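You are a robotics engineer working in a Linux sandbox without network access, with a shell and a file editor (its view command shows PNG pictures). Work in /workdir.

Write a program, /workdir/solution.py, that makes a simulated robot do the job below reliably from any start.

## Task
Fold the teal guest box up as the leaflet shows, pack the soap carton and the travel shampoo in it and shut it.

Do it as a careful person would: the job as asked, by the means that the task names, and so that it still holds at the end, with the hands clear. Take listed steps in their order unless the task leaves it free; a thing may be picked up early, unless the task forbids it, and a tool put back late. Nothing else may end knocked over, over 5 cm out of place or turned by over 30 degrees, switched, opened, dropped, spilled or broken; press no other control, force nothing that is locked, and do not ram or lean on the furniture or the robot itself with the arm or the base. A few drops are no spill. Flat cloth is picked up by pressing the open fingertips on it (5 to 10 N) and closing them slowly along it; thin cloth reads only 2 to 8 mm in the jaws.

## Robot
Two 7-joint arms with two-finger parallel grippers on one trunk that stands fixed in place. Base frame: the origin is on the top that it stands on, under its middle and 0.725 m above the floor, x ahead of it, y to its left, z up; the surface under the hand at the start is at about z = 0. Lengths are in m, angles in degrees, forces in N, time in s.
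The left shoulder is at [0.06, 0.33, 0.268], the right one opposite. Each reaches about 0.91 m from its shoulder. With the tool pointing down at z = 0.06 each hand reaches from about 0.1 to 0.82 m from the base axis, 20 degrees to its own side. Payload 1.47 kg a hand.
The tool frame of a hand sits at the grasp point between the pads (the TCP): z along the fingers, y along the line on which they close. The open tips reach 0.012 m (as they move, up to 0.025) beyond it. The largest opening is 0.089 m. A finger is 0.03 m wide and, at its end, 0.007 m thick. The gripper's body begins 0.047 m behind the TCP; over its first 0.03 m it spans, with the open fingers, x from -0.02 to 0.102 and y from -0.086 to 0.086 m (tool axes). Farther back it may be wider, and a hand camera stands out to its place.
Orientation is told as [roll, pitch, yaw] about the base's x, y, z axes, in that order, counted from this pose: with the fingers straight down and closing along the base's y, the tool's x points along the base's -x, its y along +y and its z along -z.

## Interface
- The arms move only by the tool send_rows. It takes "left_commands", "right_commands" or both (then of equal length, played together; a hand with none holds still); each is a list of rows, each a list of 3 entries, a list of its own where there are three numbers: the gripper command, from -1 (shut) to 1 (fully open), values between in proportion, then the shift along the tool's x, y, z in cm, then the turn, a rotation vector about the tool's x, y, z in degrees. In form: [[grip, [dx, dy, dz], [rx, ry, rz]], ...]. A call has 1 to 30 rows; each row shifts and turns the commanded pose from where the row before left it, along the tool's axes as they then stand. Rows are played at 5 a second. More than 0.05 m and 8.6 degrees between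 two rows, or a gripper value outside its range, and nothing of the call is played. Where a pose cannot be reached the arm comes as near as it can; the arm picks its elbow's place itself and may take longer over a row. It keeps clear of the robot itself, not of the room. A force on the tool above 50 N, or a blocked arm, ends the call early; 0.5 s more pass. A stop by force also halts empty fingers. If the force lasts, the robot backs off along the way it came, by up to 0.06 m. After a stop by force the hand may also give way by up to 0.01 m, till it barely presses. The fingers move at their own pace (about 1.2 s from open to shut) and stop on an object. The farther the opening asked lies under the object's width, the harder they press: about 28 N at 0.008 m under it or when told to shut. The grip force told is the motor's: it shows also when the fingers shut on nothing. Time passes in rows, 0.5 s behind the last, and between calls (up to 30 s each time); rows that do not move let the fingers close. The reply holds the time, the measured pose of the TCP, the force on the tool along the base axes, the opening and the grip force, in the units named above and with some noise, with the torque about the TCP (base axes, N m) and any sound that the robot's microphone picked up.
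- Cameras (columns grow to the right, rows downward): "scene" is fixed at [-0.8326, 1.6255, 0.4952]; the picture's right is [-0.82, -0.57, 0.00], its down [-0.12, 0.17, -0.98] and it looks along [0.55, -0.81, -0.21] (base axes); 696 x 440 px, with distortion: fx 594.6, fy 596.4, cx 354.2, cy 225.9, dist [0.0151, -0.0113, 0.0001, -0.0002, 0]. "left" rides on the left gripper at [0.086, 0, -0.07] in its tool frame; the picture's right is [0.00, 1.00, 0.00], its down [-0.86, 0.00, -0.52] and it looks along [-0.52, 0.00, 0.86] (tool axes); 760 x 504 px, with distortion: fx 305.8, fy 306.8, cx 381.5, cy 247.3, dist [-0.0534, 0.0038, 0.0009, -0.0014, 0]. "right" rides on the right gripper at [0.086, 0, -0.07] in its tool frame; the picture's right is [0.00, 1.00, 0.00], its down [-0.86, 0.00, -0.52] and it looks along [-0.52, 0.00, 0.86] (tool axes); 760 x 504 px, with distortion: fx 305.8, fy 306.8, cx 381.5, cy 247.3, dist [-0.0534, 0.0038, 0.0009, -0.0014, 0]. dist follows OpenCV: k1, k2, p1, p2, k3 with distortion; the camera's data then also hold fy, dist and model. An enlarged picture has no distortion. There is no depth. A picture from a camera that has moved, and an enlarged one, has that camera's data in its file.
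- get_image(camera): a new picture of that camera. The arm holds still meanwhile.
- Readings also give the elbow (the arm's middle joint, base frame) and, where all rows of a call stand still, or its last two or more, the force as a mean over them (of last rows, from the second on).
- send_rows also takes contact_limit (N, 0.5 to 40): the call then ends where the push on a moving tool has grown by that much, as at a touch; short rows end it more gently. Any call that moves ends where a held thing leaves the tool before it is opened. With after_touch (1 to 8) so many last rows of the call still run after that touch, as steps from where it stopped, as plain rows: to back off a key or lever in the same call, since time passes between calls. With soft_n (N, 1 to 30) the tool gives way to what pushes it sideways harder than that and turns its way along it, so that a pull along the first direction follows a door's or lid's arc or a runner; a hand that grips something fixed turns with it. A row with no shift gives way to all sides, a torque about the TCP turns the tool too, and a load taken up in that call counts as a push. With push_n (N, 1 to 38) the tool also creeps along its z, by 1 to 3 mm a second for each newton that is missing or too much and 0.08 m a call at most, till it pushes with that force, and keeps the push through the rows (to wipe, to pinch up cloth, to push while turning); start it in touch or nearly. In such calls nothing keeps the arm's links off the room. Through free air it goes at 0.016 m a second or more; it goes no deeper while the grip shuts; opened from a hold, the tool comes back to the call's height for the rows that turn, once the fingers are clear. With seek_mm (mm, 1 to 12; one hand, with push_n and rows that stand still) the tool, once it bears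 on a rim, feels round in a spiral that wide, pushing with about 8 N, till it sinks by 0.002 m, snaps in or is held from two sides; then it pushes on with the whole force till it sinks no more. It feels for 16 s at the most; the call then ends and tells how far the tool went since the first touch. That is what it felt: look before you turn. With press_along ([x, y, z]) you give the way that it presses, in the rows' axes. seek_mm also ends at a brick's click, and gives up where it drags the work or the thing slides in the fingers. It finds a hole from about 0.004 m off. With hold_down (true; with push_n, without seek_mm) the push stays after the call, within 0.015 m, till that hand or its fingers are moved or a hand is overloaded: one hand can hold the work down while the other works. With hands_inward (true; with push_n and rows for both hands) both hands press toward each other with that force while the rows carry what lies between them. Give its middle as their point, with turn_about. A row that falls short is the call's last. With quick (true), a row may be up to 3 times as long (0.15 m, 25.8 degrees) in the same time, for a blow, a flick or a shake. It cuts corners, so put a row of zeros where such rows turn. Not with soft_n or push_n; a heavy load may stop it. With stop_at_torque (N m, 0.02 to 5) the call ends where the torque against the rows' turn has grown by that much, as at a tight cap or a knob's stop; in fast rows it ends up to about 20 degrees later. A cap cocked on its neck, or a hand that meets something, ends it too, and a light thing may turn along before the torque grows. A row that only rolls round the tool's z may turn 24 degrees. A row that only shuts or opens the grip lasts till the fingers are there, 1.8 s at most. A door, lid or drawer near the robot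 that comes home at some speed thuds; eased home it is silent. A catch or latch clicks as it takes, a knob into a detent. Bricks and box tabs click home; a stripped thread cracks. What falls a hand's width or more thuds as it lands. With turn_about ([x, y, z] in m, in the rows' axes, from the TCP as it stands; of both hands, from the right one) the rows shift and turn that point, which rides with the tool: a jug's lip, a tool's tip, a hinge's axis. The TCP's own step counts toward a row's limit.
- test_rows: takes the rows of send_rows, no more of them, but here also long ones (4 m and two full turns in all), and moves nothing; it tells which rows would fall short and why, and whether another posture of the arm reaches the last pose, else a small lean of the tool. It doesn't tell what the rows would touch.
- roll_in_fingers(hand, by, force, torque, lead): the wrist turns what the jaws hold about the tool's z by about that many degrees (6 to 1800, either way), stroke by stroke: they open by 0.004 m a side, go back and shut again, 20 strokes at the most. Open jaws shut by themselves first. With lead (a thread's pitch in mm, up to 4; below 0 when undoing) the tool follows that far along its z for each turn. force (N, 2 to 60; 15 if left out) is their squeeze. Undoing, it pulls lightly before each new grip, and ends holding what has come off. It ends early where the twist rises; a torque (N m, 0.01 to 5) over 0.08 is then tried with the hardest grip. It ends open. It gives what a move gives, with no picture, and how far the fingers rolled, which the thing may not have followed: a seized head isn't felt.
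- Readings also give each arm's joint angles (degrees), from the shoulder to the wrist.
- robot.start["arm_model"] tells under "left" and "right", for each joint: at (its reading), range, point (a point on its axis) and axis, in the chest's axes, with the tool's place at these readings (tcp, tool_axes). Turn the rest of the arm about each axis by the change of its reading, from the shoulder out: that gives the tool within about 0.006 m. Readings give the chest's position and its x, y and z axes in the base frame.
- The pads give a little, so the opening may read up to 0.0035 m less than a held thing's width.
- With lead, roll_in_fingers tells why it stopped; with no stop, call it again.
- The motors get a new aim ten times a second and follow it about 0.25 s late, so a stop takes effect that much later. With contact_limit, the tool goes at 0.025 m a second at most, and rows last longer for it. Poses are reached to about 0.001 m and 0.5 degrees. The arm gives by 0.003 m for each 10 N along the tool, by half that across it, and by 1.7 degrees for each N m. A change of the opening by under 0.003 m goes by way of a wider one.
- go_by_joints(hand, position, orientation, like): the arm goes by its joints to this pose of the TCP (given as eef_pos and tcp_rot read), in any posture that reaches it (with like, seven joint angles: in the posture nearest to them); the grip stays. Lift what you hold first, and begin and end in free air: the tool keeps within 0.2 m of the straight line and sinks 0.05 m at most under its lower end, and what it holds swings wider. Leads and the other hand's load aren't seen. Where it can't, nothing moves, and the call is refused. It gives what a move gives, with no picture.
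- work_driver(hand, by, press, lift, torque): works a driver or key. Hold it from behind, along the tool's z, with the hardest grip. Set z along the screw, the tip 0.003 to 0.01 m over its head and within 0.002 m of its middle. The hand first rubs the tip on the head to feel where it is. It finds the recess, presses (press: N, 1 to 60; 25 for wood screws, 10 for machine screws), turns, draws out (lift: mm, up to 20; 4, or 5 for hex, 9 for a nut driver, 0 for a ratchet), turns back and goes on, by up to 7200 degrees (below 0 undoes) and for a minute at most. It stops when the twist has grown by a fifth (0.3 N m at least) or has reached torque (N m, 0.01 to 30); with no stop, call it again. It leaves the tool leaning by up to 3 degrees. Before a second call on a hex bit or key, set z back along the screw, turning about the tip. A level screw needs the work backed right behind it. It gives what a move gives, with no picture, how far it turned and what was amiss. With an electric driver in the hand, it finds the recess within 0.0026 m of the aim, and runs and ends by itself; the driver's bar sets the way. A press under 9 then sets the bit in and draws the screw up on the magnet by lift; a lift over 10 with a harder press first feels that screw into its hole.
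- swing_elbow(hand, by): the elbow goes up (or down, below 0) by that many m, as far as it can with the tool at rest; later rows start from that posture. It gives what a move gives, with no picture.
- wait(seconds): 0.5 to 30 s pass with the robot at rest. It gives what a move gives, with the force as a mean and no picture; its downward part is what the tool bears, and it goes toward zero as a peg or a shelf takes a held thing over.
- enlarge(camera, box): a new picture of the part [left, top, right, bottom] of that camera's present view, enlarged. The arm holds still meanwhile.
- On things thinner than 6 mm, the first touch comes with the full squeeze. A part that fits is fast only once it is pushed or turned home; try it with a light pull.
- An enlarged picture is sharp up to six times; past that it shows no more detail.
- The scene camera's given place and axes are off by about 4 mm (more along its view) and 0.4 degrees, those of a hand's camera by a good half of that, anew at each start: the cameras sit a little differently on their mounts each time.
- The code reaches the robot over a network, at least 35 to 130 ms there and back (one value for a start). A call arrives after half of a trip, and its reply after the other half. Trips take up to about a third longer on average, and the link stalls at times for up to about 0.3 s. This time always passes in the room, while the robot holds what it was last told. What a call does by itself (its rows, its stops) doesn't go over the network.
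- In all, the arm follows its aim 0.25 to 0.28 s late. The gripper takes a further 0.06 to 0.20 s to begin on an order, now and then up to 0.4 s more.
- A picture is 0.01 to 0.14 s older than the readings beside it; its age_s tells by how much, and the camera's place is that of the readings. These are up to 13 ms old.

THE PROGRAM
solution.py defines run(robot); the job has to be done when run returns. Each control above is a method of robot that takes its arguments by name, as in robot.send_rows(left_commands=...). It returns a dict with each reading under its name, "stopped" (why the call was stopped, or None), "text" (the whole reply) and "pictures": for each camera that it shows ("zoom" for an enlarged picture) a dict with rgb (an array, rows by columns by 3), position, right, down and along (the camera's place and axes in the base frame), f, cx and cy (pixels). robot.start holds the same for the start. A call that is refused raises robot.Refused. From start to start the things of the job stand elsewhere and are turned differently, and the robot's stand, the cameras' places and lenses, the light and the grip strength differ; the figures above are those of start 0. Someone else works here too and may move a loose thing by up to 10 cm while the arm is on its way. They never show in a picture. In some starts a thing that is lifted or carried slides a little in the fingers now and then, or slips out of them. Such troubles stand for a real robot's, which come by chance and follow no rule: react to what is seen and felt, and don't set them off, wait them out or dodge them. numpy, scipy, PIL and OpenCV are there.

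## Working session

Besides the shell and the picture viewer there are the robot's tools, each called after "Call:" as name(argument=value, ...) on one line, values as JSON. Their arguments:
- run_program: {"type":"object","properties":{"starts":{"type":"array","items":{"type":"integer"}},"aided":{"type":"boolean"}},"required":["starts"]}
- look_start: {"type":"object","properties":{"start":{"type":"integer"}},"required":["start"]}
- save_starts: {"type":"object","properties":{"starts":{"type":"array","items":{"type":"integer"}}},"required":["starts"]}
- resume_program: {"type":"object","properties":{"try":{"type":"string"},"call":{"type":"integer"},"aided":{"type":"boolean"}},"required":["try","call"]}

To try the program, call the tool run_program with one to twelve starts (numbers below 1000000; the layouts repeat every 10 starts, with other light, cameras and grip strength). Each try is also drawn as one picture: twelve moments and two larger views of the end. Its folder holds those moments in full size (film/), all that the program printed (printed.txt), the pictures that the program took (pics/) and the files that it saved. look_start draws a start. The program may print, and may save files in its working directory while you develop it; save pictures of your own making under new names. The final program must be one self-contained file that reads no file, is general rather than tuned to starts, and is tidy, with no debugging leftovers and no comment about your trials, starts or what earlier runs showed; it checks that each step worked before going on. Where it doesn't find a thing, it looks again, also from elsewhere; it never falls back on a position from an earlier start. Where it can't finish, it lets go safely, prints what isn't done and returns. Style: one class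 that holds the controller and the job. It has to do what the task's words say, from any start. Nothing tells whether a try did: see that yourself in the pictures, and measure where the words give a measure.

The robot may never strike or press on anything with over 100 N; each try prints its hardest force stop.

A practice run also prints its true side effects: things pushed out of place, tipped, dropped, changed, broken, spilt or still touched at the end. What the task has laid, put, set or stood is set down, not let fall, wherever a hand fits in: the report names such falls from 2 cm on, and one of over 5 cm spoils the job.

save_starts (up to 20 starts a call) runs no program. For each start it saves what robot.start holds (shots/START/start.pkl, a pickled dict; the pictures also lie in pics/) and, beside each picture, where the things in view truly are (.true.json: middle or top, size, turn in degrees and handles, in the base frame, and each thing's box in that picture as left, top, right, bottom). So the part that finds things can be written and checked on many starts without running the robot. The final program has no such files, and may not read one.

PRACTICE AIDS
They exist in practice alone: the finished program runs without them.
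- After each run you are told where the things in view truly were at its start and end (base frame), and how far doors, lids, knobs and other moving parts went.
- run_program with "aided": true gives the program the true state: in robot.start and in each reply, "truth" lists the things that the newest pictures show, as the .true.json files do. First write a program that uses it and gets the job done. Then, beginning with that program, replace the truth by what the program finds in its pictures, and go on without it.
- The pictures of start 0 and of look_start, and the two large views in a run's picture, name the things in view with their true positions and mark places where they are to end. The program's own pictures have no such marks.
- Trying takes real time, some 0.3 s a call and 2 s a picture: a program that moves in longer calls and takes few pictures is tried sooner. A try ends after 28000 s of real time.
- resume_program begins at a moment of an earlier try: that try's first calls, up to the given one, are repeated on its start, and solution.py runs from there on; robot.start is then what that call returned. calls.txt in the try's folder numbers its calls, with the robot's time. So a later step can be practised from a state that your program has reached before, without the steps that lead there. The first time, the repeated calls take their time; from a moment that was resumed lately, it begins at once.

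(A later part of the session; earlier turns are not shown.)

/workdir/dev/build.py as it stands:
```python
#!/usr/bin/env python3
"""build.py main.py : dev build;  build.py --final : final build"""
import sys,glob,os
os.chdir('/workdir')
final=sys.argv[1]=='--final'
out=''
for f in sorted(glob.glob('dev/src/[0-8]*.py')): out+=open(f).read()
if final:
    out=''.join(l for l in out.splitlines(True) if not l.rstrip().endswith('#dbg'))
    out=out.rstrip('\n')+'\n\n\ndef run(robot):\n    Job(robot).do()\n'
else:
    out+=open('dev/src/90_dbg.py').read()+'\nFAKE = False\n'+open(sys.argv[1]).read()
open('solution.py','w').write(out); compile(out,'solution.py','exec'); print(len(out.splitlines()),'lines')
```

```bash
cd /workdir; ls; ls runs | tail -15; wc -l solution.py dev/src/*; diff -r dev/src dev/src_048 | head -150
```

```text
dev
pics
runs
shots
solution.py
start0
046_start427
046_start437
047_start4
048_start500
048_start501
048_start502
048_start503
048_start504
048_start505
048_start506
048_start507
048_start508
048_start509
048_start511
048_start514
  2032 solution.py
   233 dev/src/00_head.py
   380 dev/src/10_arms.py
    51 dev/src/20_card.py
   352 dev/src/25_see.py
    66 dev/src/30_look.py
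   338 dev/src/40_flat.py
   153 dev/src/50_walls.py
   160 dev/src/60_items.py
   140 dev/src/70_lid.py
    70 dev/src/80_job.py
    80 dev/src/90_dbg.py
  4055 total
diff -r dev/src/00_head.py dev/src_048/00_head.py
24d23
< CARRY_LIMIT = 0.3           # what a hand carries stays behind this x, so that it is over the table
diff -r dev/src/10_arms.py dev/src_048/10_arms.py
219,223c219
<         tip = pose.tip + unit(outward) * max(0.0, least - np.linalg.norm(outward))
<         return pose._replace(tip=tip - X * max(0.0, tip[0] - max(self.front_limit(hand), pose.tip[0])))
< 
<     def front_limit(self, hand):
<         return CARRY_LIMIT if self.held and self.held.hand == hand else np.inf
---
>         return pose._replace(tip=pose.tip + unit(outward) * max(0.0, least - np.linalg.norm(outward)))
268,272c264,266
<             track = np.array([self.chain(hand, joints)[0] for joints in [now] + passed])
<             sag = track[[0, -1], 2].min() - track[:, 2].min()
<             overhang = track[:, 0].max() - max(self.front_limit(hand) + 0.008, *track[[0, -1], 0])
<             crowding = max(self.crowding(hand, joints).max() for joints in passed) - allowed
<             trouble = max(sag - 0.008, crowding - 0.006, overhang / 2)
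---
>             lowest = min(self.chain(hand, joints)[0][2] for joints in passed)
>             sag = min(tcp_of(self.aim[hand])[2], tcp_of(across[-1])[2]) - lowest
>             trouble = max(sag - 0.008, max(self.crowding(hand, joints).max() for joints in passed) - allowed - 0.006)
diff -r dev/src/30_look.py dev/src_048/30_look.py
13c13
<             return in_view < 40
---
>             return in_view < 30
diff -r dev/src/40_flat.py dev/src_048/40_flat.py
104,106c104
<         self.touch_down(hand, floor=-0.002, speed=0.008)
<         if self.force(OTHER[hand])[2] < 6:
<             self.press_on(OTHER[hand])
---
>         self.touch_down(hand, floor=-0.002)
diff -r dev/src/60_items.py dev/src_048/60_items.py
58c58
<         self.move(hand, lifted(drawn_back(self.aim[hand], 0.04 / cosd(lean)), 0.01), speed=0.1)
---
>         self.move(hand, lifted(drawn_back(self.aim[hand], 0.04), 0.01), speed=0.1)
78c78
<         (name, hand, grasp, camera, _), self.held = self.held, None
---
>         (name, hand, _, camera, _), self.held = self.held, None
80,81c80
<         centre = tip + axes @ grasp.axes.T @ (self.items[name].centre - grasp.tip)
<         self.items[name] = self.items[name]._replace(centre=centre, yaw=heading(camera * axes[:, 0]))
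---
>         self.items[name] = self.items[name]._replace(centre=tip, yaw=heading(camera * axes[:, 0]))
93d91
<         centre = self.items[name].centre
101,102c99,100
<                 place, swing = np.array([x, SIDE[hand] * y, centre[2]]), turn(Z, bearing - heading(grasp.axes[:, 0]))
<                 pose = Pose(place + swing @ (grasp.tip - centre), swing @ grasp.axes, grasp.gap)
---
>                 place = np.array([x, SIDE[hand] * y, grasp.tip[2]])
>                 pose = Pose(place, turn(Z, bearing - heading(grasp.axes[:, 0])) @ grasp.axes, grasp.gap)
104,105c102
<                 outward = max(SIDE[hand] * hand_outline(pose)[:, 1]) - self.room[hand]
<                 crowding = max(self.best_posture(hand, [lifted(pose, 0.05), pose, lifted(pose, 0.09)])[0], outward / 4)
---
>                 crowding = self.best_posture(hand, [lifted(pose, 0.05), pose, lifted(pose, 0.09)])[0]
```

```bash
cd /workdir; python3 dev/build.py dev/e.py; python3 -c "import ast;ast.parse(open('solution.py').read())"; cat dev/e.py; tail -20 solution.py
```

```text
2032 lines
import os, re, sys, traceback
PEEK = set()
def run(robot):
    j = Job(robot)
    try: j.do()
    except Exception as e:
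        j.log(traceback.format_exc()); print('CRASH', j.robot.n, repr(e))
        cv2.imwrite(f'looks/{self.robot.n:03d}.png', rgb[..., ::-1], [cv2.IMWRITE_PNG_COMPRESSION, 1])
        pickle.dump(dict(tag=tag, hand=cam, cam=c, truth=r.get('truth'), known=dict(self.truth), centre=self.centre, axes=self.axes, folds=dict(self.folds), last_seen=dict(self.last_seen), mounts=dict(self.mounts),
                         locked=list(self.locked), items={k: tuple(v) for k, v in self.items.items()}, poses={h: tuple(self.measured(h)) for h in HANDS}, joints={h: self.joints(h) for h in HANDS}), open(f'looks/{self.robot.n:03d}.pkl', 'wb'))
        self.angles(r, tag)
    def angles(self, r, tag=''):
        o = []
        for t in sorted(r.get('truth', []), key=lambda t: t['name']):
            n = t['name'].split()
            if 'now' in t and abs(t['now']) > 1.5: o.append(''.join(w[0] for w in n[3:]).upper() + ('g' if n[-1] == 'wing' else '') + f"={t['now']:.0f}")
            if t['name'] == 'teal guest box': o.insert(0, f"box={t['centre']} yaw={t['yaw']} tilt={t['tilt']}")
        self.log(f'   <{self.robot.n}> {tag}:', ' '.join(o))

FAKE = False
import os, re, sys, traceback
PEEK = set()
def run(robot):
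    j = Job(robot)
    try: j.do()
    except Exception as e:
        j.log(traceback.format_exc()); print('CRASH', j.robot.n, repr(e))
```

Call:
run_program(starts=[600,601,602,603,604,605,606,607,608,609,614,615], aided=true)

```text
start 600: the program ran to its end; ended at 730 s after 403 calls; force stops 0; side effects: none; picture: runs/049_start600/film.png
truly, at the start (base frame, m): teal guest box middle [0.079, 0.174, 0.001], turned -95.0 degrees; soap carton middle [0.087, 0.579, 0.012], turned -83.0 degrees; teal guest box inside top [0.083, 0.173, 0.002], turned -95.0 degrees; travel shampoo middle [0.196, -0.111, 0.011], turned 179.0 degrees; leaflet middle [0.484, 0.3, 0.133], turned -74.0 degrees; teal guest box tuck flap middle [0.335, 0.153, 0.001], turned to -0.0 degrees (shut 90.0, open 0.0); teal guest box right lid wing middle [0.246, 0.056, 0.001], turned to 0.0 degrees (shut 90.0, open 0.0); teal guest box lid middle [0.252, 0.16, 0.001], turned to -0.0 degrees (shut 90.0, open 0.0); teal guest box left lid wing middle [0.262, 0.264, 0.001], turned to 0.0 degrees (shut 90.0, open 0.0)
truly, at the end (base frame, m): teal guest box middle [0.268, 0.117, 0.001], turned 176.0 degrees; teal guest box lid middle [0.268, 0.114, 0.057], turned to 94.4 degrees (shut 90.0, open 0.0); teal guest box back wall middle [0.264, 0.058, 0.03], turned to 87.6 degrees (shut 90.0, open 0.0); teal guest box left wall top middle [0.356, 0.111, 0.059], turned to 87.4 degrees (shut 90.0, open 0.0); teal guest box front wall middle [0.272, 0.177, 0.03], turned to 87.8 degrees (shut 90.0, open 0.0); teal guest box left back ear middle [0.354, 0.078, 0.03], turned to 89.5 degrees (shut 90.0, open 0.0); teal guest box tuck flap middle [0.272, 0.172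, 0.029], turned to 84.8 degrees (shut 90.0, open 0.0); teal guest box left lid wing middle [0.35, 0.109, 0.035], turned to 90.0 degrees (shut 90.0, open 0.0); teal guest box left inner wall middle [0.353, 0.111, 0.031], turned to 91.8 degrees (shut 90.0, open 0.0); teal guest box left outer wall middle [0.359, 0.111, 0.03], turned to 89.5 degrees (shut 90.0, open 0.0); teal guest box right wall top middle [0.179, 0.124, 0.059], turned to 87.4 degrees (shut 90.0, open 0.0); leaflet middle [0.484, 0.3, 0.133], turned -74.0 degrees; teal guest box right inner wall middle [0.182, 0.123, 0.031], turned to 91.9 degrees (shut 90.0, open 0.0); teal guest box right outer wall middle [0.177, 0.124, 0.03], turned to 89.5 degrees (shut 90.0, open 0.0)
truly, parts that move: teal guest box tuck flap turns from 90 (shut) to 0 (open) degrees: -0 at the start, -1.3 to 105.1 on the way, 84.8 at the end; teal guest box right lid wing turns from 90 (shut) to 0 (open) degrees: 0 at the start, 0 to 172 on the way, 90.5 at the end; teal guest box lid turns from 90 (shut) to 0 (open) degrees: -0 at the start, -49.2 to 94.4 on the way, 94.4 at the end; teal guest box left lid wing turns from 90 (shut) to 0 (open) degrees: 0 at the start, 0 to 172 on the way, 90 at the end; teal guest box right back ear turns from 90 (shut) to 0 (open) degrees: 0 at the start, 0 to 161.2 on the way, 89.5 at the end; teal guest box right inner wall turns from 90 (shut) to 0 (open) degrees: 0 at the start, 0 to 106.4 on the way, 91.9 at the end; teal guest box right wall top turns from 90 (shut) to 0 (open) degrees: 0 at the start, -3.7 to 97.5 on the way, 87.4 at the end; teal guest box right outer wall turns from 90 (shut) to 0 (open) degrees: -0 at the start, -0 to 91.3 on the way, 89.5 at the end
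[278 496s] stroke_down<roll_side<lock_side l p=[0.  5.0, 18.6] w=6.4 j=[ 40  -4   4 159   0  24  43]  heard: click, click
[295 537s] stroke_down<roll_side<lock_side r p=[ 0 =6.3 O=[-1  2 14] j=[-19   4  66 154  -9  25  57]  heard: click, click
The box is folded, packed and shut.

start 601: the program ran to its end; ended at 726 s after 411 calls; force stops 0; side effects: none; picture: runs/049_start601/film.png
truly, at the start (base frame, m): teal guest box middle [0.199, 0.208, 0.001], turned 73.0 degrees; soap carton middle [0.16, -0.071, 0.012], turned 161.0 degrees; teal guest box inside top [0.195, 0.209, 0.002], turned 73.0 degrees; travel shampoo middle [0.102, 0.669, 0.011], turned 112.0 degrees; teal guest box left front ear middle [0.246, 0.074, 0.001], turned to -0.0 degrees (shut 90.0, open 0.0); teal guest box front wall middle [0.282, 0.182, 0.001], turned to 0.0 degrees (shut 90.0, open 0.0); teal guest box right front ear middle [0.315, 0.292, 0.001], turned to -0.0 degrees (shut 90.0, open 0.0); teal guest box left outer wall middle [0.163, 0.094, 0.001], turned to -0.0 degrees (shut 90.0, open 0.0); teal guest box left wall top middle [0.153, 0.064, 0.001], turned to 0.0 degrees (shut 90.0, open 0.0); teal guest box left inner wall middle [0.144, 0.034, 0.001], turned to 0.0 degrees (shut 90.0, open 0.0)
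truly, at the end (base frame, m): teal guest box middle [0.271, 0.118, 0.001], turned 176.0 degrees; teal guest box lid middle [0.271, 0.115, 0.057], turned to 94.3 degrees (shut 90.0, open 0.0); teal guest box back wall middle [0.267, 0.059, 0.03], turned to 87.8 degrees (shut 90.0, open 0.0); teal guest box left wall top middle [0.36, 0.112, 0.059], turned to 87.5 degrees (shut 90.0, open 0.0); teal guest box front wall middle [0.275, 0.178, 0.03], turned to 87.9 degrees (shut 90.0, open 0.0); teal guest box tuck flap middle [0.275, 0.173, 0.029], turned to 84.9 degrees (shut 90.0, open 0.0); teal guest box left back ear middle [0.358, 0.079, 0.029], turned to 89.5 degrees (shut 90.0, open 0.0); teal guest box left lid wing middle [0.353, 0.111, 0.035], turned to 90.9 degrees (shut 90.0, open 0.0); teal guest box left inner wall middle [0.357, 0.113, 0.031], turned to 91.8 degrees (shut 90.0, open 0.0); teal guest box right wall top middle [0.183, 0.124, 0.059], turned to 87.2 degrees (shut 90.0, open 0.0); teal guest box left outer wall middle [0.362, 0.112, 0.03], turned to 89.5 degrees (shut 90.0, open 0.0); teal guest box right inner wall middle [0.186, 0.124, 0.031], turned to 92.0 degrees (shut 90.0, open 0.0); teal guest box right outer wall middle [0.18, 0.124, 0.03], turned to 89.5 degrees (shut 90.0, open 0.0)
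truly, parts that move: teal guest box left front ear turns from 90 (shut) to 0 (open) degrees: -0 at the start, -50.1 to 168.6 on the way, 89.5 at the end; teal guest box front wall turns from 90 (shut) to 0 (open) degrees: 0 at the start, 0 to 155.5 on the way, 87.9 at the end; teal guest box right front ear turns from 90 (shut) to 0 (open) degrees: -0 at the start, -50.1 to 171.8 on the way, 89.5 at the end; teal guest box left outer wall turns from 90 (shut) to 0 (open) degrees: -0 at the start, -0.1 to 94.2 on the way, 89.5 at the end; teal guest box left wall top turns from 90 (shut) to 0 (open) degrees: 0 at the start, -4.1 to 92 on the way, 87.5 at the end; teal guest box left inner wall turns from 90 (shut) to 0 (open) degrees: 0 at the start, -0.3 to 106.6 on the way, 91.8 at the end; teal guest box left back ear turns from 90 (shut) to 0 (open) degrees: 0 at the start, 0 to 162.4 on the way, 89.5 at the end; teal guest box right outer wall turns from 90 (shut) to 0 (open) degrees: -0 at the start, -0.1 to 91.5 on the way, 89.5 at the end
[280 488s] stroke_down<roll_side<lock_side l p=[0.  5.5, 23.8] w=6.4 j=[ 28  -5  15 160   3  25  40]  heard: click, click
[298 530s] stroke_down<roll_side<lock_side r p=[ 0 ] w=6.3 O=[1 3 4] j=[-22   6  70 153 -14  26  62]  heard: click, click
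The box is folded, packed and shut.

start 602: the program ran to its end; ended at 678 s after 390 calls; force stops 0; side effects: none; picture: runs/049_start602/film.png
truly, at the start (base frame, m): teal guest box middle [0.145, 0.098, 0.001], turned 108.0 degrees; soap carton middle [0.165, -0.169, 0.012], turned -92.0 degrees; teal guest box inside top [0.141, 0.097, 0.002], turned 108.0 degrees; travel shampoo middle [0.163, 0.458, 0.011], turned -7.0 degrees; teal guest box left front ear middle [0.262, 0.016, 0.001], turned to -0.0 degrees (shut 90.0, open 0.0); teal guest box front wall middle [0.227, 0.125, 0.001], turned to 0.0 degrees (shut 90.0, open 0.0); teal guest box left inner wall middle [0.201, -0.075, 0.001], turned to 0.0 degrees (shut 90.0, open 0.0); teal guest box left wall top middle [0.191, -0.046, 0.001], turned to -0.0 degrees (shut 90.0, open 0.0); teal guest box left outer wall middle [0.182, -0.016, 0.001], turned to -0.0 degrees (shut 90.0, open 0.0)
truly, at the end (base frame, m): teal guest box middle [0.271, 0.114, 0.001], turned 175.0 degrees; teal guest box lid middle [0.271, 0.111, 0.057], turned to 94.4 degrees (shut 90.0, open 0.0); teal guest box back wall middle [0.266, 0.055, 0.03], turned to 87.6 degrees (shut 90.0, open 0.0); teal guest box left wall top middle [0.359, 0.107, 0.059], turned to 88.0 degrees (shut 90.0, open 0.0); teal guest box front wall middle [0.276, 0.174, 0.03], turned to 87.4 degrees (shut 90.0, open 0.0); teal guest box left back ear middle [0.357, 0.073, 0.03], turned to 89.5 degrees (shut 90.0, open 0.0); teal guest box tuck flap middle [0.275, 0.169, 0.029], turned to 84.7 degrees (shut 90.0, open 0.0); teal guest box left lid wing middle [0.353, 0.105, 0.035], turned to 90.7 degrees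 (shut 90.0, open 0.0); teal guest box left inner wall middle [0.356, 0.107, 0.031], turned to 91.3 degrees (shut 90.0, open 0.0); teal guest box right wall top middle [0.182, 0.121, 0.059], turned to 88.0 degrees (shut 90.0, open 0.0); teal guest box left outer wall middle [0.362, 0.107, 0.03], turned to 89.5 degrees (shut 90.0, open 0.0); teal guest box right inner wall middle [0.185, 0.121, 0.031], turned to 91.3 degrees (shut 90.0, open 0.0); teal guest box right outer wall middle [0.18, 0.121, 0.03], turned to 89.5 degrees (shut 90.0, open 0.0)
truly, parts that move: teal guest box left front ear turns from 90 (shut) to 0 (open) degrees: -0 at the start, -61.4 to 171 on the way, 89.5 at the end; teal guest box front wall turns from 90 (shut) to 0 (open) degrees: 0 at the start, 0 to 158.6 on the way, 87.4 at the end; teal guest box left inner wall turns from 90 (shut) to 0 (open) degrees: 0 at the start, 0 to 106.7 on the way, 91.3 at the end; teal guest box left wall top turns from 90 (shut) to 0 (open) degrees: -0 at the start, -3.4 to 94.5 on the way, 88 at the end; teal guest box left outer wall turns from 90 (shut) to 0 (open) degrees: -0 at the start, -0 to 90.5 on the way, 89.5 at the end; teal guest box left back ear turns from 90 (shut) to 0 (open) degrees: 0 at the start, 0 to 161.9 on the way, 89.5 at the end; teal guest box left lid wing turns from 90 (shut) to 0 (open) degrees: 0 at the start, 0 to 172 on the way, 90.7 at the end; teal guest box back wall turns from 90 (shut) to 0 (open) degrees: -0 at the start, -0.2 to 88.5 on the way, 87.6 at the end
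[245 435s] stroke_down<roll_side<lock_side l p=[0. =6.7 O=[ 2 -2  0] j=[ 29  -5  14 160   2  24  40]  heard: click, click
[264 478s] stroke_down<roll_side<lock_side r p=[ 0 =6.4 O=[-2  0 14] j=[-15   7  62 151 -14  26  55]  heard: click, click
The box is folded, packed and shut.

start 603: the program ran to its end; ended at 823 s after 478 calls; force stops 1, the hardest at 50 N; side effects: none; picture: runs/049_start603/film.png
truly, at the start (base frame, m): teal guest box middle [0.128, -0.163, 0.001], turned -92.0 degrees; soap carton middle [0.096, 0.171, 0.012], turned 100.0 degrees; travel shampoo middle [0.166, -0.51, 0.011], turned -158.0 degrees; leaflet middle [0.517, -0.159, 0.133], turned -93.0 degrees; teal guest box left lid wing middle [0.307, -0.066, 0.001], turned to 0.0 degrees (shut 90.0, open 0.0); teal guest box tuck flap middle [0.385, -0.173, 0.001], turned to -0.0 degrees (shut 90.0, open 0.0); teal guest box lid middle [0.301, -0.17, 0.001], turned to -0.0 degrees (shut 90.0, open 0.0); teal guest box left back ear middle [0.218, -0.052, 0.001], turned to 0.0 degrees (shut 90.0, open 0.0); teal guest box back wall middle [0.215, -0.167, 0.001], turned to -0.0 degrees (shut 90.0, open 0.0); teal guest box right lid wing middle [0.299, -0.274, 0.001], turned to 0.0 degrees (shut 90.0, open 0.0); teal guest box left outer wall middle [0.132, -0.043, 0.001], turned to -0.0 degrees (shut 90.0, open 0.0); teal guest box left wall top middle [0.134, -0.012, 0.001], turned to 0.0 degrees (shut 90.0, open 0.0); teal guest box left inner wall middle [0.135, 0.019, 0.001], turned to 0.0 degrees (shut 90.0, open 0.0); teal guest box right back ear middle [0.209, -0.281, 0.001], turned to 0.0 degrees (shut 90.0, open 0.0)
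truly, at the end (base frame, m): teal guest box middle [0.271, -0.115, 0.001], turned 4.0 degrees; teal guest box lid middle [0.27, -0.112, 0.057], turned to 93.8 degrees (shut 90.0, open 0.0); teal guest box back wall middle [0.266, -0.056, 0.03], turned to 88.2 degrees (shut 90.0, open 0.0); teal guest box right wall top middle [0.359, -0.108, 0.059], turned to 88.2 degrees (shut 90.0, open 0.0); teal guest box front wall middle [0.275, -0.175, 0.03], turned to 87.7 degrees (shut 90.0, open 0.0); teal guest box right back ear middle [0.356, -0.075, 0.029], turned to 89.5 degrees (shut 90.0, open 0.0); teal guest box tuck flap middle [0.275, -0.17, 0.029], turned to 85.4 degrees (shut 90.0, open 0.0); teal guest box right lid wing middle [0.353, -0.107, 0.035], turned to 90.0 degrees (shut 90.0, open 0.0); teal guest box right inner wall middle [0.356, -0.108, 0.031], turned to 91.1 degrees (shut 90.0, open 0.0); teal guest box left wall top middle [0.182, -0.122, 0.059], turned to 88.5 degrees (shut 90.0, open 0.0); teal guest box right outer wall middle [0.361, -0.108, 0.03], turned to 89.5 degrees (shut 90.0, open 0.0); teal guest box left lid wing middle [0.188, -0.12, 0.035], turned to 90.1 degrees (shut 90.0, open 0.0); teal guest box left inner wall middle [0.185, -0.122, 0.031], turned to 90.8 degrees (shut 90.0, open 0.0); teal guest box left outer wall middle [0.18, -0.122, 0.03], turned to 89.5 degrees (shut 90.0, open 0.0); leaflet middle [0.517, -0.159, 0.133], turned -93.0 degrees
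truly, parts that move: teal guest box left lid wing turns from 90 (shut) to 0 (open) degrees: 0 at the start, 0 to 172 on the way, 90.1 at the end; teal guest box tuck flap turns from 90 (shut) to 0 (open) degrees: -0 at the start, -1.3 to 106.1 on the way, 85.4 at the end; teal guest box lid turns from 90 (shut) to 0 (open) degrees: -0 at the start, -48.8 to 93.9 on the way, 93.8 at the end; teal guest box left back ear turns from 90 (shut) to 0 (open) degrees: 0 at the start, 0 to 161.4 on the way, 89.5 at the end; teal guest box back wall turns from 90 (shut) to 0 (open) degrees: -0 at the start, -0.4 to 89 on the way, 88.2 at the end; teal guest box right lid wing turns from 90 (shut) to 0 (open) degrees: 0 at the start, 0 to 172 on the way, 90 at the end; teal guest box left outer wall turns from 90 (shut) to 0 (open) degrees: -0 at the start, -0.1 to 91.1 on the way, 89.5 at the end; teal guest box left wall top turns from 90 (shut) to 0 (open) degrees: 0 at the start, -3.4 to 99.1 on the way, 88.5 at the end
[26 32s] travel<pick<move_away r p=[0.112 0.132 0. 4: the arm would meet the other arm; short by 0.009 m and 5.0 degrees)
Looking again: the right arm did not get where it was sent.
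[313 537s] stroke_down<roll_side<lock_side r p=[ 0 -5.0, 17.6] w=6.4 j=[ 36  -4   7 159   1  24  39]  heard: click, click
[330 578s] stroke_down<roll_side<lock_side l p=[0. ): the force on the tool passed its limit at 50 N  heard: click, click
Looking again: the shampoo has slipped from the fingers.
Looking again: the shampoo is not where it was.
The box is folded, packed and shut.

start 604: the program ran to its end; ended at 220 s after 173 calls; force stops 0; side effects: gb shampoo was dropped, not set down; travel shampoo was let fall 7 cm into its place; picture: runs/049_start604/film.png
truly, at the start (base frame, m): teal guest box middle [0.18, 0.03, 0.001], turned 27.0 degrees; soap carton middle [0.208, 0.438, 0.012], turned -126.0 degrees; teal guest box inside top [0.178, 0.033, 0.002], turned 27.0 degrees; teal guest box right front ear middle [0.32, 0.004, 0.001], turned to -0.0 degrees (shut 90.0, open 0.0); teal guest box right inner wall middle [0.342, 0.111, 0.001], turned to 0.0 degrees (shut 90.0, open 0.0); teal guest box right wall top middle [0.315, 0.098, 0.001], turned to 0.0 degrees (shut 90.0, open 0.0); leaflet middle [0.454, 0.299, 0.133], turned -80.0 degrees; teal guest box right outer wall middle [0.287, 0.084, 0.001], turned to -0.0 degrees (shut 90.0, open 0.0); teal guest box front wall middle [0.219, -0.048, 0.001], turned to 0.0 degrees (shut 90.0, open 0.0); teal guest box right back ear middle [0.243, 0.158, 0.001], turned to 0.0 degrees (shut 90.0, open 0.0); teal guest box back wall middle [0.14, 0.108, 0.001], turned to -0.0 degrees (shut 90.0, open 0.0)
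truly, at the end (base frame, m): teal guest box middle [0.18, 0.03, 0.001], turned 27.0 degrees; soap carton middle [0.208, 0.438, 0.012], turned -126.0 degrees; teal guest box inside top [0.178, 0.033, 0.002], turned 27.0 degrees; travel shampoo middle [0.202, -0.234, 0.011], turned 167.0 degrees; teal guest box right back ear middle [0.243, 0.158, 0.001], turned to 0.0 degrees (shut 90.0, open 0.0); teal guest box right wall top middle [0.315, 0.098, 0.001], turned to 0.0 degrees (shut 90.0, open 0.0); teal guest box right outer wall middle [0.287, 0.084, 0.001], turned to -0.0 degrees (shut 90.0, open 0.0); teal guest box right inner wall middle [0.342, 0.111, 0.001], turned to 0.0 degrees (shut 90.0, open 0.0); teal guest box front wall middle [0.219, -0.048, 0.001], turned to 0.0 degrees (shut 90.0, open 0.0); teal guest box right lid wing middle [0.194, 0.234, 0.001], turned to 0.0 degrees (shut 90.0, open 0.0); leaflet middle [0.454, 0.299, 0.133], turned -80.0 degrees; teal guest box right front ear middle [0.32, 0.004, 0.001], turned to -0.0 degrees (shut 90.0, open 0.0); teal guest box back wall middle [0.14, 0.108, 0.001], turned to -0.0 degrees (shut 90.0, open 0.0); teal guest box left front ear middle [0.116, -0.098, 0.001], turned to -0.0 degrees (shut 90.0, open 0.0); teal guest box lid middle [0.102, 0.185, 0.001], turned to -0.0 degrees (shut 90.0, open 0.0); teal guest box left outer wall middle [0.073, -0.024, 0.001], turned to -0.0 degrees (shut 90.0, open 0.0)
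truly, parts that move: teal guest box right front ear turns from 90 (shut) to 0 (open) degrees: -0 at the start, -0 to -0 on the way, -0 at the end; teal guest box right inner wall turns from 90 (shut) to 0 (open) degrees: 0 at the start, 0 to 0 on the way, 0 at the end; teal guest box right wall top turns from 90 (shut) to 0 (open) degrees: 0 at the start, 0 to 0 on the way, 0 at the end; teal guest box right outer wall turns from 90 (shut) to 0 (open) degrees: -0 at the start, -0 to -0 on the way, -0 at the end; teal guest box front wall turns from 90 (shut) to 0 (open) degrees: 0 at the start, 0 to 0 on the way, 0 at the end; teal guest box right back ear turns from 90 (shut) to 0 (open) degrees: 0 at the start, 0 to 0 on the way, 0 at the end; teal guest box back wall turns from 90 (shut) to 0 (open) degrees: -0 at the start, -0 to -0 on the way, -0 at the end; teal guest box left front ear turns from 90 (shut) to 0 (open) degrees: -0 at the start, -0 to -0 on the way, -0 at the end
Looking again: the right arm did not get where it was sent.
Looking again: a finger came down on the shampoo.
Looking again: a finger came down on the shampoo.
Looking again: a finger came down on the shampoo.
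Looking again: a finger came down on the shampoo.
Looking again: a finger came down on the shampoo.
Looking again: the shampoo is not where it was.
Stopped: the shampoo could not be put aside. Not done: clear the work place; crease the front wall; crease the front ears; crease the back ears and the side walls; set up and lock the walls; pack the soap and the shampoo; crease the lid's flaps; shut the lid.

start 605: the program ran to its end; ended at 730 s after 409 calls; force stops 0; side effects: none; picture: runs/049_start605/film.png
truly, at the start (base frame, m): teal guest box middle [0.153, -0.119, 0.001], turned -97.0 degrees; soap carton middle [0.199, -0.556, 0.012], turned -81.0 degrees; teal guest box inside top [0.157, -0.12, 0.002], turned -97.0 degrees; travel shampoo middle [0.109, 0.173, 0.011], turned 95.0 degrees; teal guest box tuck flap middle [0.408, -0.153, 0.001], turned to -0.0 degrees (shut 90.0, open 0.0); teal guest box left lid wing middle [0.341, -0.039, 0.001], turned to 0.0 degrees (shut 90.0, open 0.0); teal guest box lid middle [0.325, -0.142, 0.001], turned to -0.0 degrees (shut 90.0, open 0.0); teal guest box left back ear middle [0.253, -0.017, 0.001], turned to 0.0 degrees (shut 90.0, open 0.0); teal guest box back wall middle [0.24, -0.131, 0.001], turned to -0.0 degrees (shut 90.0, open 0.0); teal guest box right lid wing middle [0.314, -0.245, 0.001], turned to 0.0 degrees (shut 90.0, open 0.0); teal guest box left outer wall middle [0.168, 0.0, 0.001], turned to -0.0 degrees (shut 90.0, open 0.0); teal guest box left wall top middle [0.172, 0.031, 0.001], turned to 0.0 degrees (shut 90.0, open 0.0); teal guest box left inner wall middle [0.176, 0.061, 0.001], turned to 0.0 degrees (shut 90.0, open 0.0); teal guest box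 right back ear middle [0.223, -0.244, 0.001], turned to 0.0 degrees (shut 90.0, open 0.0)
truly, at the end (base frame, m): teal guest box middle [0.271, -0.114, 0.001], turned 4.0 degrees; teal guest box lid middle [0.27, -0.111, 0.057], turned to 94.4 degrees (shut 90.0, open 0.0); teal guest box back wall middle [0.266, -0.055, 0.03], turned to 87.7 degrees (shut 90.0, open 0.0); teal guest box right wall top middle [0.359, -0.108, 0.059], turned to 88.5 degrees (shut 90.0, open 0.0); teal guest box front wall middle [0.275, -0.173, 0.03], turned to 89.1 degrees (shut 90.0, open 0.0); teal guest box tuck flap middle [0.275, -0.169, 0.029], turned to 84.8 degrees (shut 90.0, open 0.0); teal guest box right back ear middle [0.356, -0.074, 0.029], turned to 89.5 degrees (shut 90.0, open 0.0); teal guest box right lid wing middle [0.353, -0.106, 0.035], turned to 89.2 degrees (shut 90.0, open 0.0); teal guest box right inner wall middle [0.356, -0.108, 0.031], turned to 90.8 degrees (shut 90.0, open 0.0); teal guest box left wall top middle [0.182, -0.121, 0.059], turned to 89.1 degrees (shut 90.0, open 0.0); teal guest box right outer wall middle [0.361, -0.108, 0.03], turned to 89.5 degrees (shut 90.0, open 0.0); teal guest box left inner wall middle [0.185, -0.121, 0.031], turned to 90.1 degrees (shut 90.0, open 0.0); teal guest box left outer wall middle [0.18, -0.121, 0.03], turned to 89.5 degrees (shut 90.0, open 0.0)
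truly, parts that move: teal guest box tuck flap turns from 90 (shut) to 0 (open) degrees: -0 at the start, -2.5 to 105.9 on the way, 84.8 at the end; teal guest box left lid wing turns from 90 (shut) to 0 (open) degrees: 0 at the start, 0 to 172 on the way, 90.5 at the end; teal guest box lid turns from 90 (shut) to 0 (open) degrees: -0 at the start, -49.8 to 94.4 on the way, 94.4 at the end; teal guest box left back ear turns from 90 (shut) to 0 (open) degrees: 0 at the start, 0 to 164.2 on the way, 89.5 at the end; teal guest box back wall turns from 90 (shut) to 0 (open) degrees: -0 at the start, -0.5 to 89.1 on the way, 87.7 at the end; teal guest box right lid wing turns from 90 (shut) to 0 (open) degrees: 0 at the start, 0 to 172 on the way, 89.2 at the end; teal guest box left outer wall turns from 90 (shut) to 0 (open) degrees: -0 at the start, -0 to 91.1 on the way, 89.5 at the end; teal guest box left wall top turns from 90 (shut) to 0 (open) degrees: 0 at the start, -3.3 to 99.2 on the way, 89.1 at the end
[280 498s] stroke_down<roll_side<lock_side r p=[ 0 -4.5, 14.3] w=6.4 j=[ 35  -4   8 160   1  24  40]  heard: click, click
[297 539s] stroke_down<roll_side<lock_side l p=[0. =6.5 O=[-2 -1 15] j=[-22   7  69 152 -16  26  59]  heard: click, click
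The box is folded, packed and shut.

start 606: the program ran to its end; ended at 746 s after 418 calls; force stops 0; side effects: none; picture: runs/049_start606/film.png
truly, at the start (base frame, m): teal guest box middle [0.191, -0.068, 0.001], turned 137.0 degrees; teal guest box inside top [0.188, -0.071, 0.002], turned 137.0 degrees; travel shampoo middle [0.064, -0.527, 0.011], turned 125.0 degrees; leaflet middle [0.515, -0.14, 0.133], turned -94.0 degrees; teal guest box left front ear middle [0.333, -0.082, 0.001], turned to -0.0 degrees (shut 90.0, open 0.0); teal guest box front wall middle [0.25, -0.004, 0.001], turned to 0.0 degrees (shut 90.0, open 0.0); teal guest box left inner wall middle [0.325, -0.192, 0.001], turned to 0.0 degrees (shut 90.0, open 0.0); teal guest box left wall top middle [0.302, -0.171, 0.001], turned to 0.0 degrees (shut 90.0, open 0.0); teal guest box left outer wall middle [0.279, -0.15, 0.001], turned to -0.0 degrees (shut 90.0, open 0.0)
truly, at the end (base frame, m): teal guest box middle [0.271, -0.114, 0.001], turned 3.0 degrees; teal guest box lid middle [0.27, -0.11, 0.057], turned to 94.3 degrees (shut 90.0, open 0.0); teal guest box back wall middle [0.267, -0.054, 0.03], turned to 87.8 degrees (shut 90.0, open 0.0); teal guest box right wall top middle [0.359, -0.109, 0.059], turned to 87.2 degrees (shut 90.0, open 0.0); teal guest box front wall middle [0.274, -0.172, 0.03], turned to 89.3 degrees (shut 90.0, open 0.0); teal guest box right back ear middle [0.357, -0.075, 0.029], turned to 89.5 degrees (shut 90.0, open 0.0); teal guest box tuck flap middle [0.274, -0.169, 0.029], turned to 84.9 degrees (shut 90.0, open 0.0); teal guest box right lid wing middle [0.353, -0.107, 0.035], turned to 90.6 degrees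 (shut 90.0, open 0.0); teal guest box right inner wall middle [0.356, -0.109, 0.031], turned to 92.1 degrees (shut 90.0, open 0.0); teal guest box left wall top middle [0.182, -0.119, 0.059], turned to 87.6 degrees (shut 90.0, open 0.0); teal guest box right outer wall middle [0.362, -0.109, 0.03], turned to 89.5 degrees (shut 90.0, open 0.0); teal guest box left lid wing middle [0.189, -0.116, 0.035], turned to 91.0 degrees (shut 90.0, open 0.0); teal guest box left inner wall middle [0.185, -0.118, 0.031], turned to 91.7 degrees (shut 90.0, open 0.0); teal guest box left outer wall middle [0.18, -0.119, 0.03], turned to 89.5 degrees (shut 90.0, open 0.0); leaflet middle [0.515, -0.14, 0.133], turned -94.0 degrees
truly, parts that move: teal guest box left front ear turns from 90 (shut) to 0 (open) degrees: -0 at the start, -72.3 to 172 on the way, 89.5 at the end; teal guest box front wall turns from 90 (shut) to 0 (open) degrees: 0 at the start, 0 to 163 on the way, 89.3 at the end; teal guest box left inner wall turns from 90 (shut) to 0 (open) degrees: 0 at the start, 0 to 106.4 on the way, 91.7 at the end; teal guest box left wall top turns from 90 (shut) to 0 (open) degrees: 0 at the start, -3.6 to 93.7 on the way, 87.6 at the end; teal guest box left outer wall turns from 90 (shut) to 0 (open) degrees: -0 at the start, -0.1 to 90.7 on the way, 89.5 at the end; teal guest box right front ear turns from 90 (shut) to 0 (open) degrees: -0 at the start, -72.3 to 164.3 on the way, 89.5 at the end; teal guest box right outer wall turns from 90 (shut) to 0 (open) degrees: -0 at the start, -0.1 to 91 on the way, 89.5 at the end; teal guest box right wall top turns from 90 (shut) to 0 (open) degrees: 0 at the start, -3.5 to 93.5 on the way, 87.2 at the end
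[255 459s] stroke_down<roll_side<lock_side r p=[ 0 ] w=6.9 O=[1 4 0] j=[ 29  -5  15 160   3  25  42]  heard: click, click
[273 502s] stroke_down<roll_side<lock_side l p=[0. ] w=6.4 O=[1 0 3] j=[ -8   6  56 151 -12  27  51]  heard: click, click
The box is folded, packed and shut.

start 607: the program ran to its end; ended at 714 s after 424 calls; force stops 0; side effects: none; picture: runs/049_start607/film.png
truly, at the start (base frame, m): teal guest box middle [0.161, -0.031, 0.001], turned 97.0 degrees; soap carton middle [0.205, -0.25, 0.014], turned 101.0 degrees; teal guest box inside top [0.157, -0.031, 0.002], turned 97.0 degrees; travel shampoo middle [0.242, 0.413, 0.011], turned 156.0 degrees; teal guest box left front ear middle [0.26, -0.134, 0.001], turned to -0.0 degrees (shut 90.0, open 0.0); teal guest box front wall middle [0.248, -0.021, 0.001], turned to 0.0 degrees (shut 90.0, open 0.0); teal guest box right front ear middle [0.233, 0.093, 0.001], turned to -0.0 degrees (shut 90.0, open 0.0); teal guest box left outer wall middle [0.175, -0.15, 0.001], turned to 0.0 degrees (shut 90.0, open 0.0); teal guest box left wall top middle [0.179, -0.181, 0.001], turned to -0.0 degrees (shut 90.0, open 0.0); teal guest box left inner wall middle [0.182, -0.212, 0.001], turned to -0.0 degrees (shut 90.0, open 0.0); teal guest box right inner wall middle [0.14, 0.15, 0.001], turned to -0.0 degrees (shut 90.0, open 0.0); teal guest box right wall top middle [0.144, 0.12, 0.001], turned to -0.0 degrees (shut 90.0, open 0.0); teal guest box right outer wall middle [0.147, 0.088, 0.001], turned to -0.0 degrees (shut 90.0, open 0.0)
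truly, at the end (base frame, m): teal guest box middle [0.27, 0.115, 0.001], turned 176.0 degrees; teal guest box lid middle [0.27, 0.109, 0.057], turned to 96.8 degrees (shut 90.0, open 0.0); teal guest box back wall middle [0.266, 0.054, 0.03], turned to 85.3 degrees (shut 90.0, open 0.0); teal guest box left wall top middle [0.359, 0.109, 0.059], turned to 89.4 degrees (shut 90.0, open 0.0); teal guest box front wall middle [0.274, 0.174, 0.03], turned to 87.4 degrees (shut 90.0, open 0.0); teal guest box left back ear middle [0.356, 0.074, 0.03], turned to 89.5 degrees (shut 90.0, open 0.0); teal guest box tuck flap middle [0.274, 0.168, 0.029], turned to 82.2 degrees (shut 90.0, open 0.0); teal guest box left lid wing middle [0.352, 0.104, 0.035], turned to 89.7 degrees (shut 90.0, open 0.0); teal guest box left inner wall middle [0.356, 0.109, 0.031], turned to 89.9 degrees (shut 90.0, open 0.0); teal guest box left outer wall middle [0.361, 0.108, 0.03], turned to 89.5 degrees (shut 90.0, open 0.0); teal guest box right wall top middle [0.182, 0.121, 0.059], turned to 89.2 degrees (shut 90.0, open 0.0); teal guest box right back ear middle [0.179, 0.086, 0.031], turned to 89.5 degrees (shut 90.0, open 0.0); teal guest box right inner wall middle [0.184, 0.12, 0.031], turned to 90.1 degrees (shut 90.0, open 0.0); teal guest box right outer wall middle [0.179, 0.121, 0.03], turned to 89.5 degrees (shut 90.0, open 0.0)
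truly, parts that move: teal guest box left front ear turns from 90 (shut) to 0 (open) degrees: -0 at the start, -73.1 to 169.8 on the way, 89.5 at the end; teal guest box front wall turns from 90 (shut) to 0 (open) degrees: 0 at the start, 0 to 162.7 on the way, 87.4 at the end; teal guest box right front ear turns from 90 (shut) to 0 (open) degrees: -0 at the start, -73.1 to 170.4 on the way, 89.5 at the end; teal guest box left outer wall turns from 90 (shut) to 0 (open) degrees: 0 at the start, 0 to 90.7 on the way, 89.5 at the end; teal guest box left wall top turns from 90 (shut) to 0 (open) degrees: -0 at the start, -3.4 to 101.7 on the way, 89.4 at the end; teal guest box left inner wall turns from 90 (shut) to 0 (open) degrees: -0 at the start, -0 to 104.8 on the way, 89.9 at the end; teal guest box right inner wall turns from 90 (shut) to 0 (open) degrees: -0 at the start, -0 to 104.8 on the way, 90.1 at the end; teal guest box right wall top turns from 90 (shut) to 0 (open) degrees: -0 at the start, -3.5 to 100.1 on the way, 89.2 at the end
[240 422s] stroke_down<roll_side<lock_side l p=[0. ] w=6.5 O=[0 0 4] j=[-10  -3  57 157   5  24  44]  heard: click, click
[260 466s] stroke_down<roll_side<lock_side r p=[ 0 ] w=6.5 O=[1 0 4] j=[-10   0  57 155   0  25  44]  heard: click, click
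Looking again: the soap has slipped from the fingers.
Looking again: a finger came down on the shampoo.
The box is folded, packed and shut.

start 608: the program ran to its end; ended at 763 s after 432 calls; force stops 0; side effects: none; picture: runs/049_start608/film.png
truly, at the start (base frame, m): teal guest box middle [0.112, -0.145, 0.001], turned -95.0 degrees; soap carton middle [0.235, 0.243, 0.012], turned -8.0 degrees; teal guest box inside top [0.116, -0.146, 0.002], turned -95.0 degrees; travel shampoo middle [0.197, -0.367, 0.011], turned 52.0 degrees; leaflet middle [0.514, -0.021, 0.133], turned -83.0 degrees; teal guest box left lid wing middle [0.296, -0.057, 0.001], turned to 0.0 degrees (shut 90.0, open 0.0); teal guest box tuck flap middle [0.368, -0.169, 0.001], turned to -0.0 degrees (shut 90.0, open 0.0); teal guest box lid middle [0.285, -0.161, 0.001], turned to -0.0 degrees (shut 90.0, open 0.0); teal guest box left back ear middle [0.208, -0.039, 0.001], turned to 0.0 degrees (shut 90.0, open 0.0); teal guest box back wall middle [0.199, -0.153, 0.001], turned to -0.0 degrees (shut 90.0, open 0.0); teal guest box right lid wing middle [0.277, -0.265, 0.001], turned to 0.0 degrees (shut 90.0, open 0.0); teal guest box left outer wall middle [0.123, -0.026, 0.001], turned to -0.0 degrees (shut 90.0, open 0.0); teal guest box left wall top middle [0.125, 0.006, 0.001], turned to 0.0 degrees (shut 90.0, open 0.0); teal guest box left inner wall middle [0.128, 0.036, 0.001], turned to 0.0 degrees (shut 90.0, open 0.0); teal guest box right back ear middle [0.187, -0.267, 0.001], turned to 0.0 degrees (shut 90.0, open 0.0)
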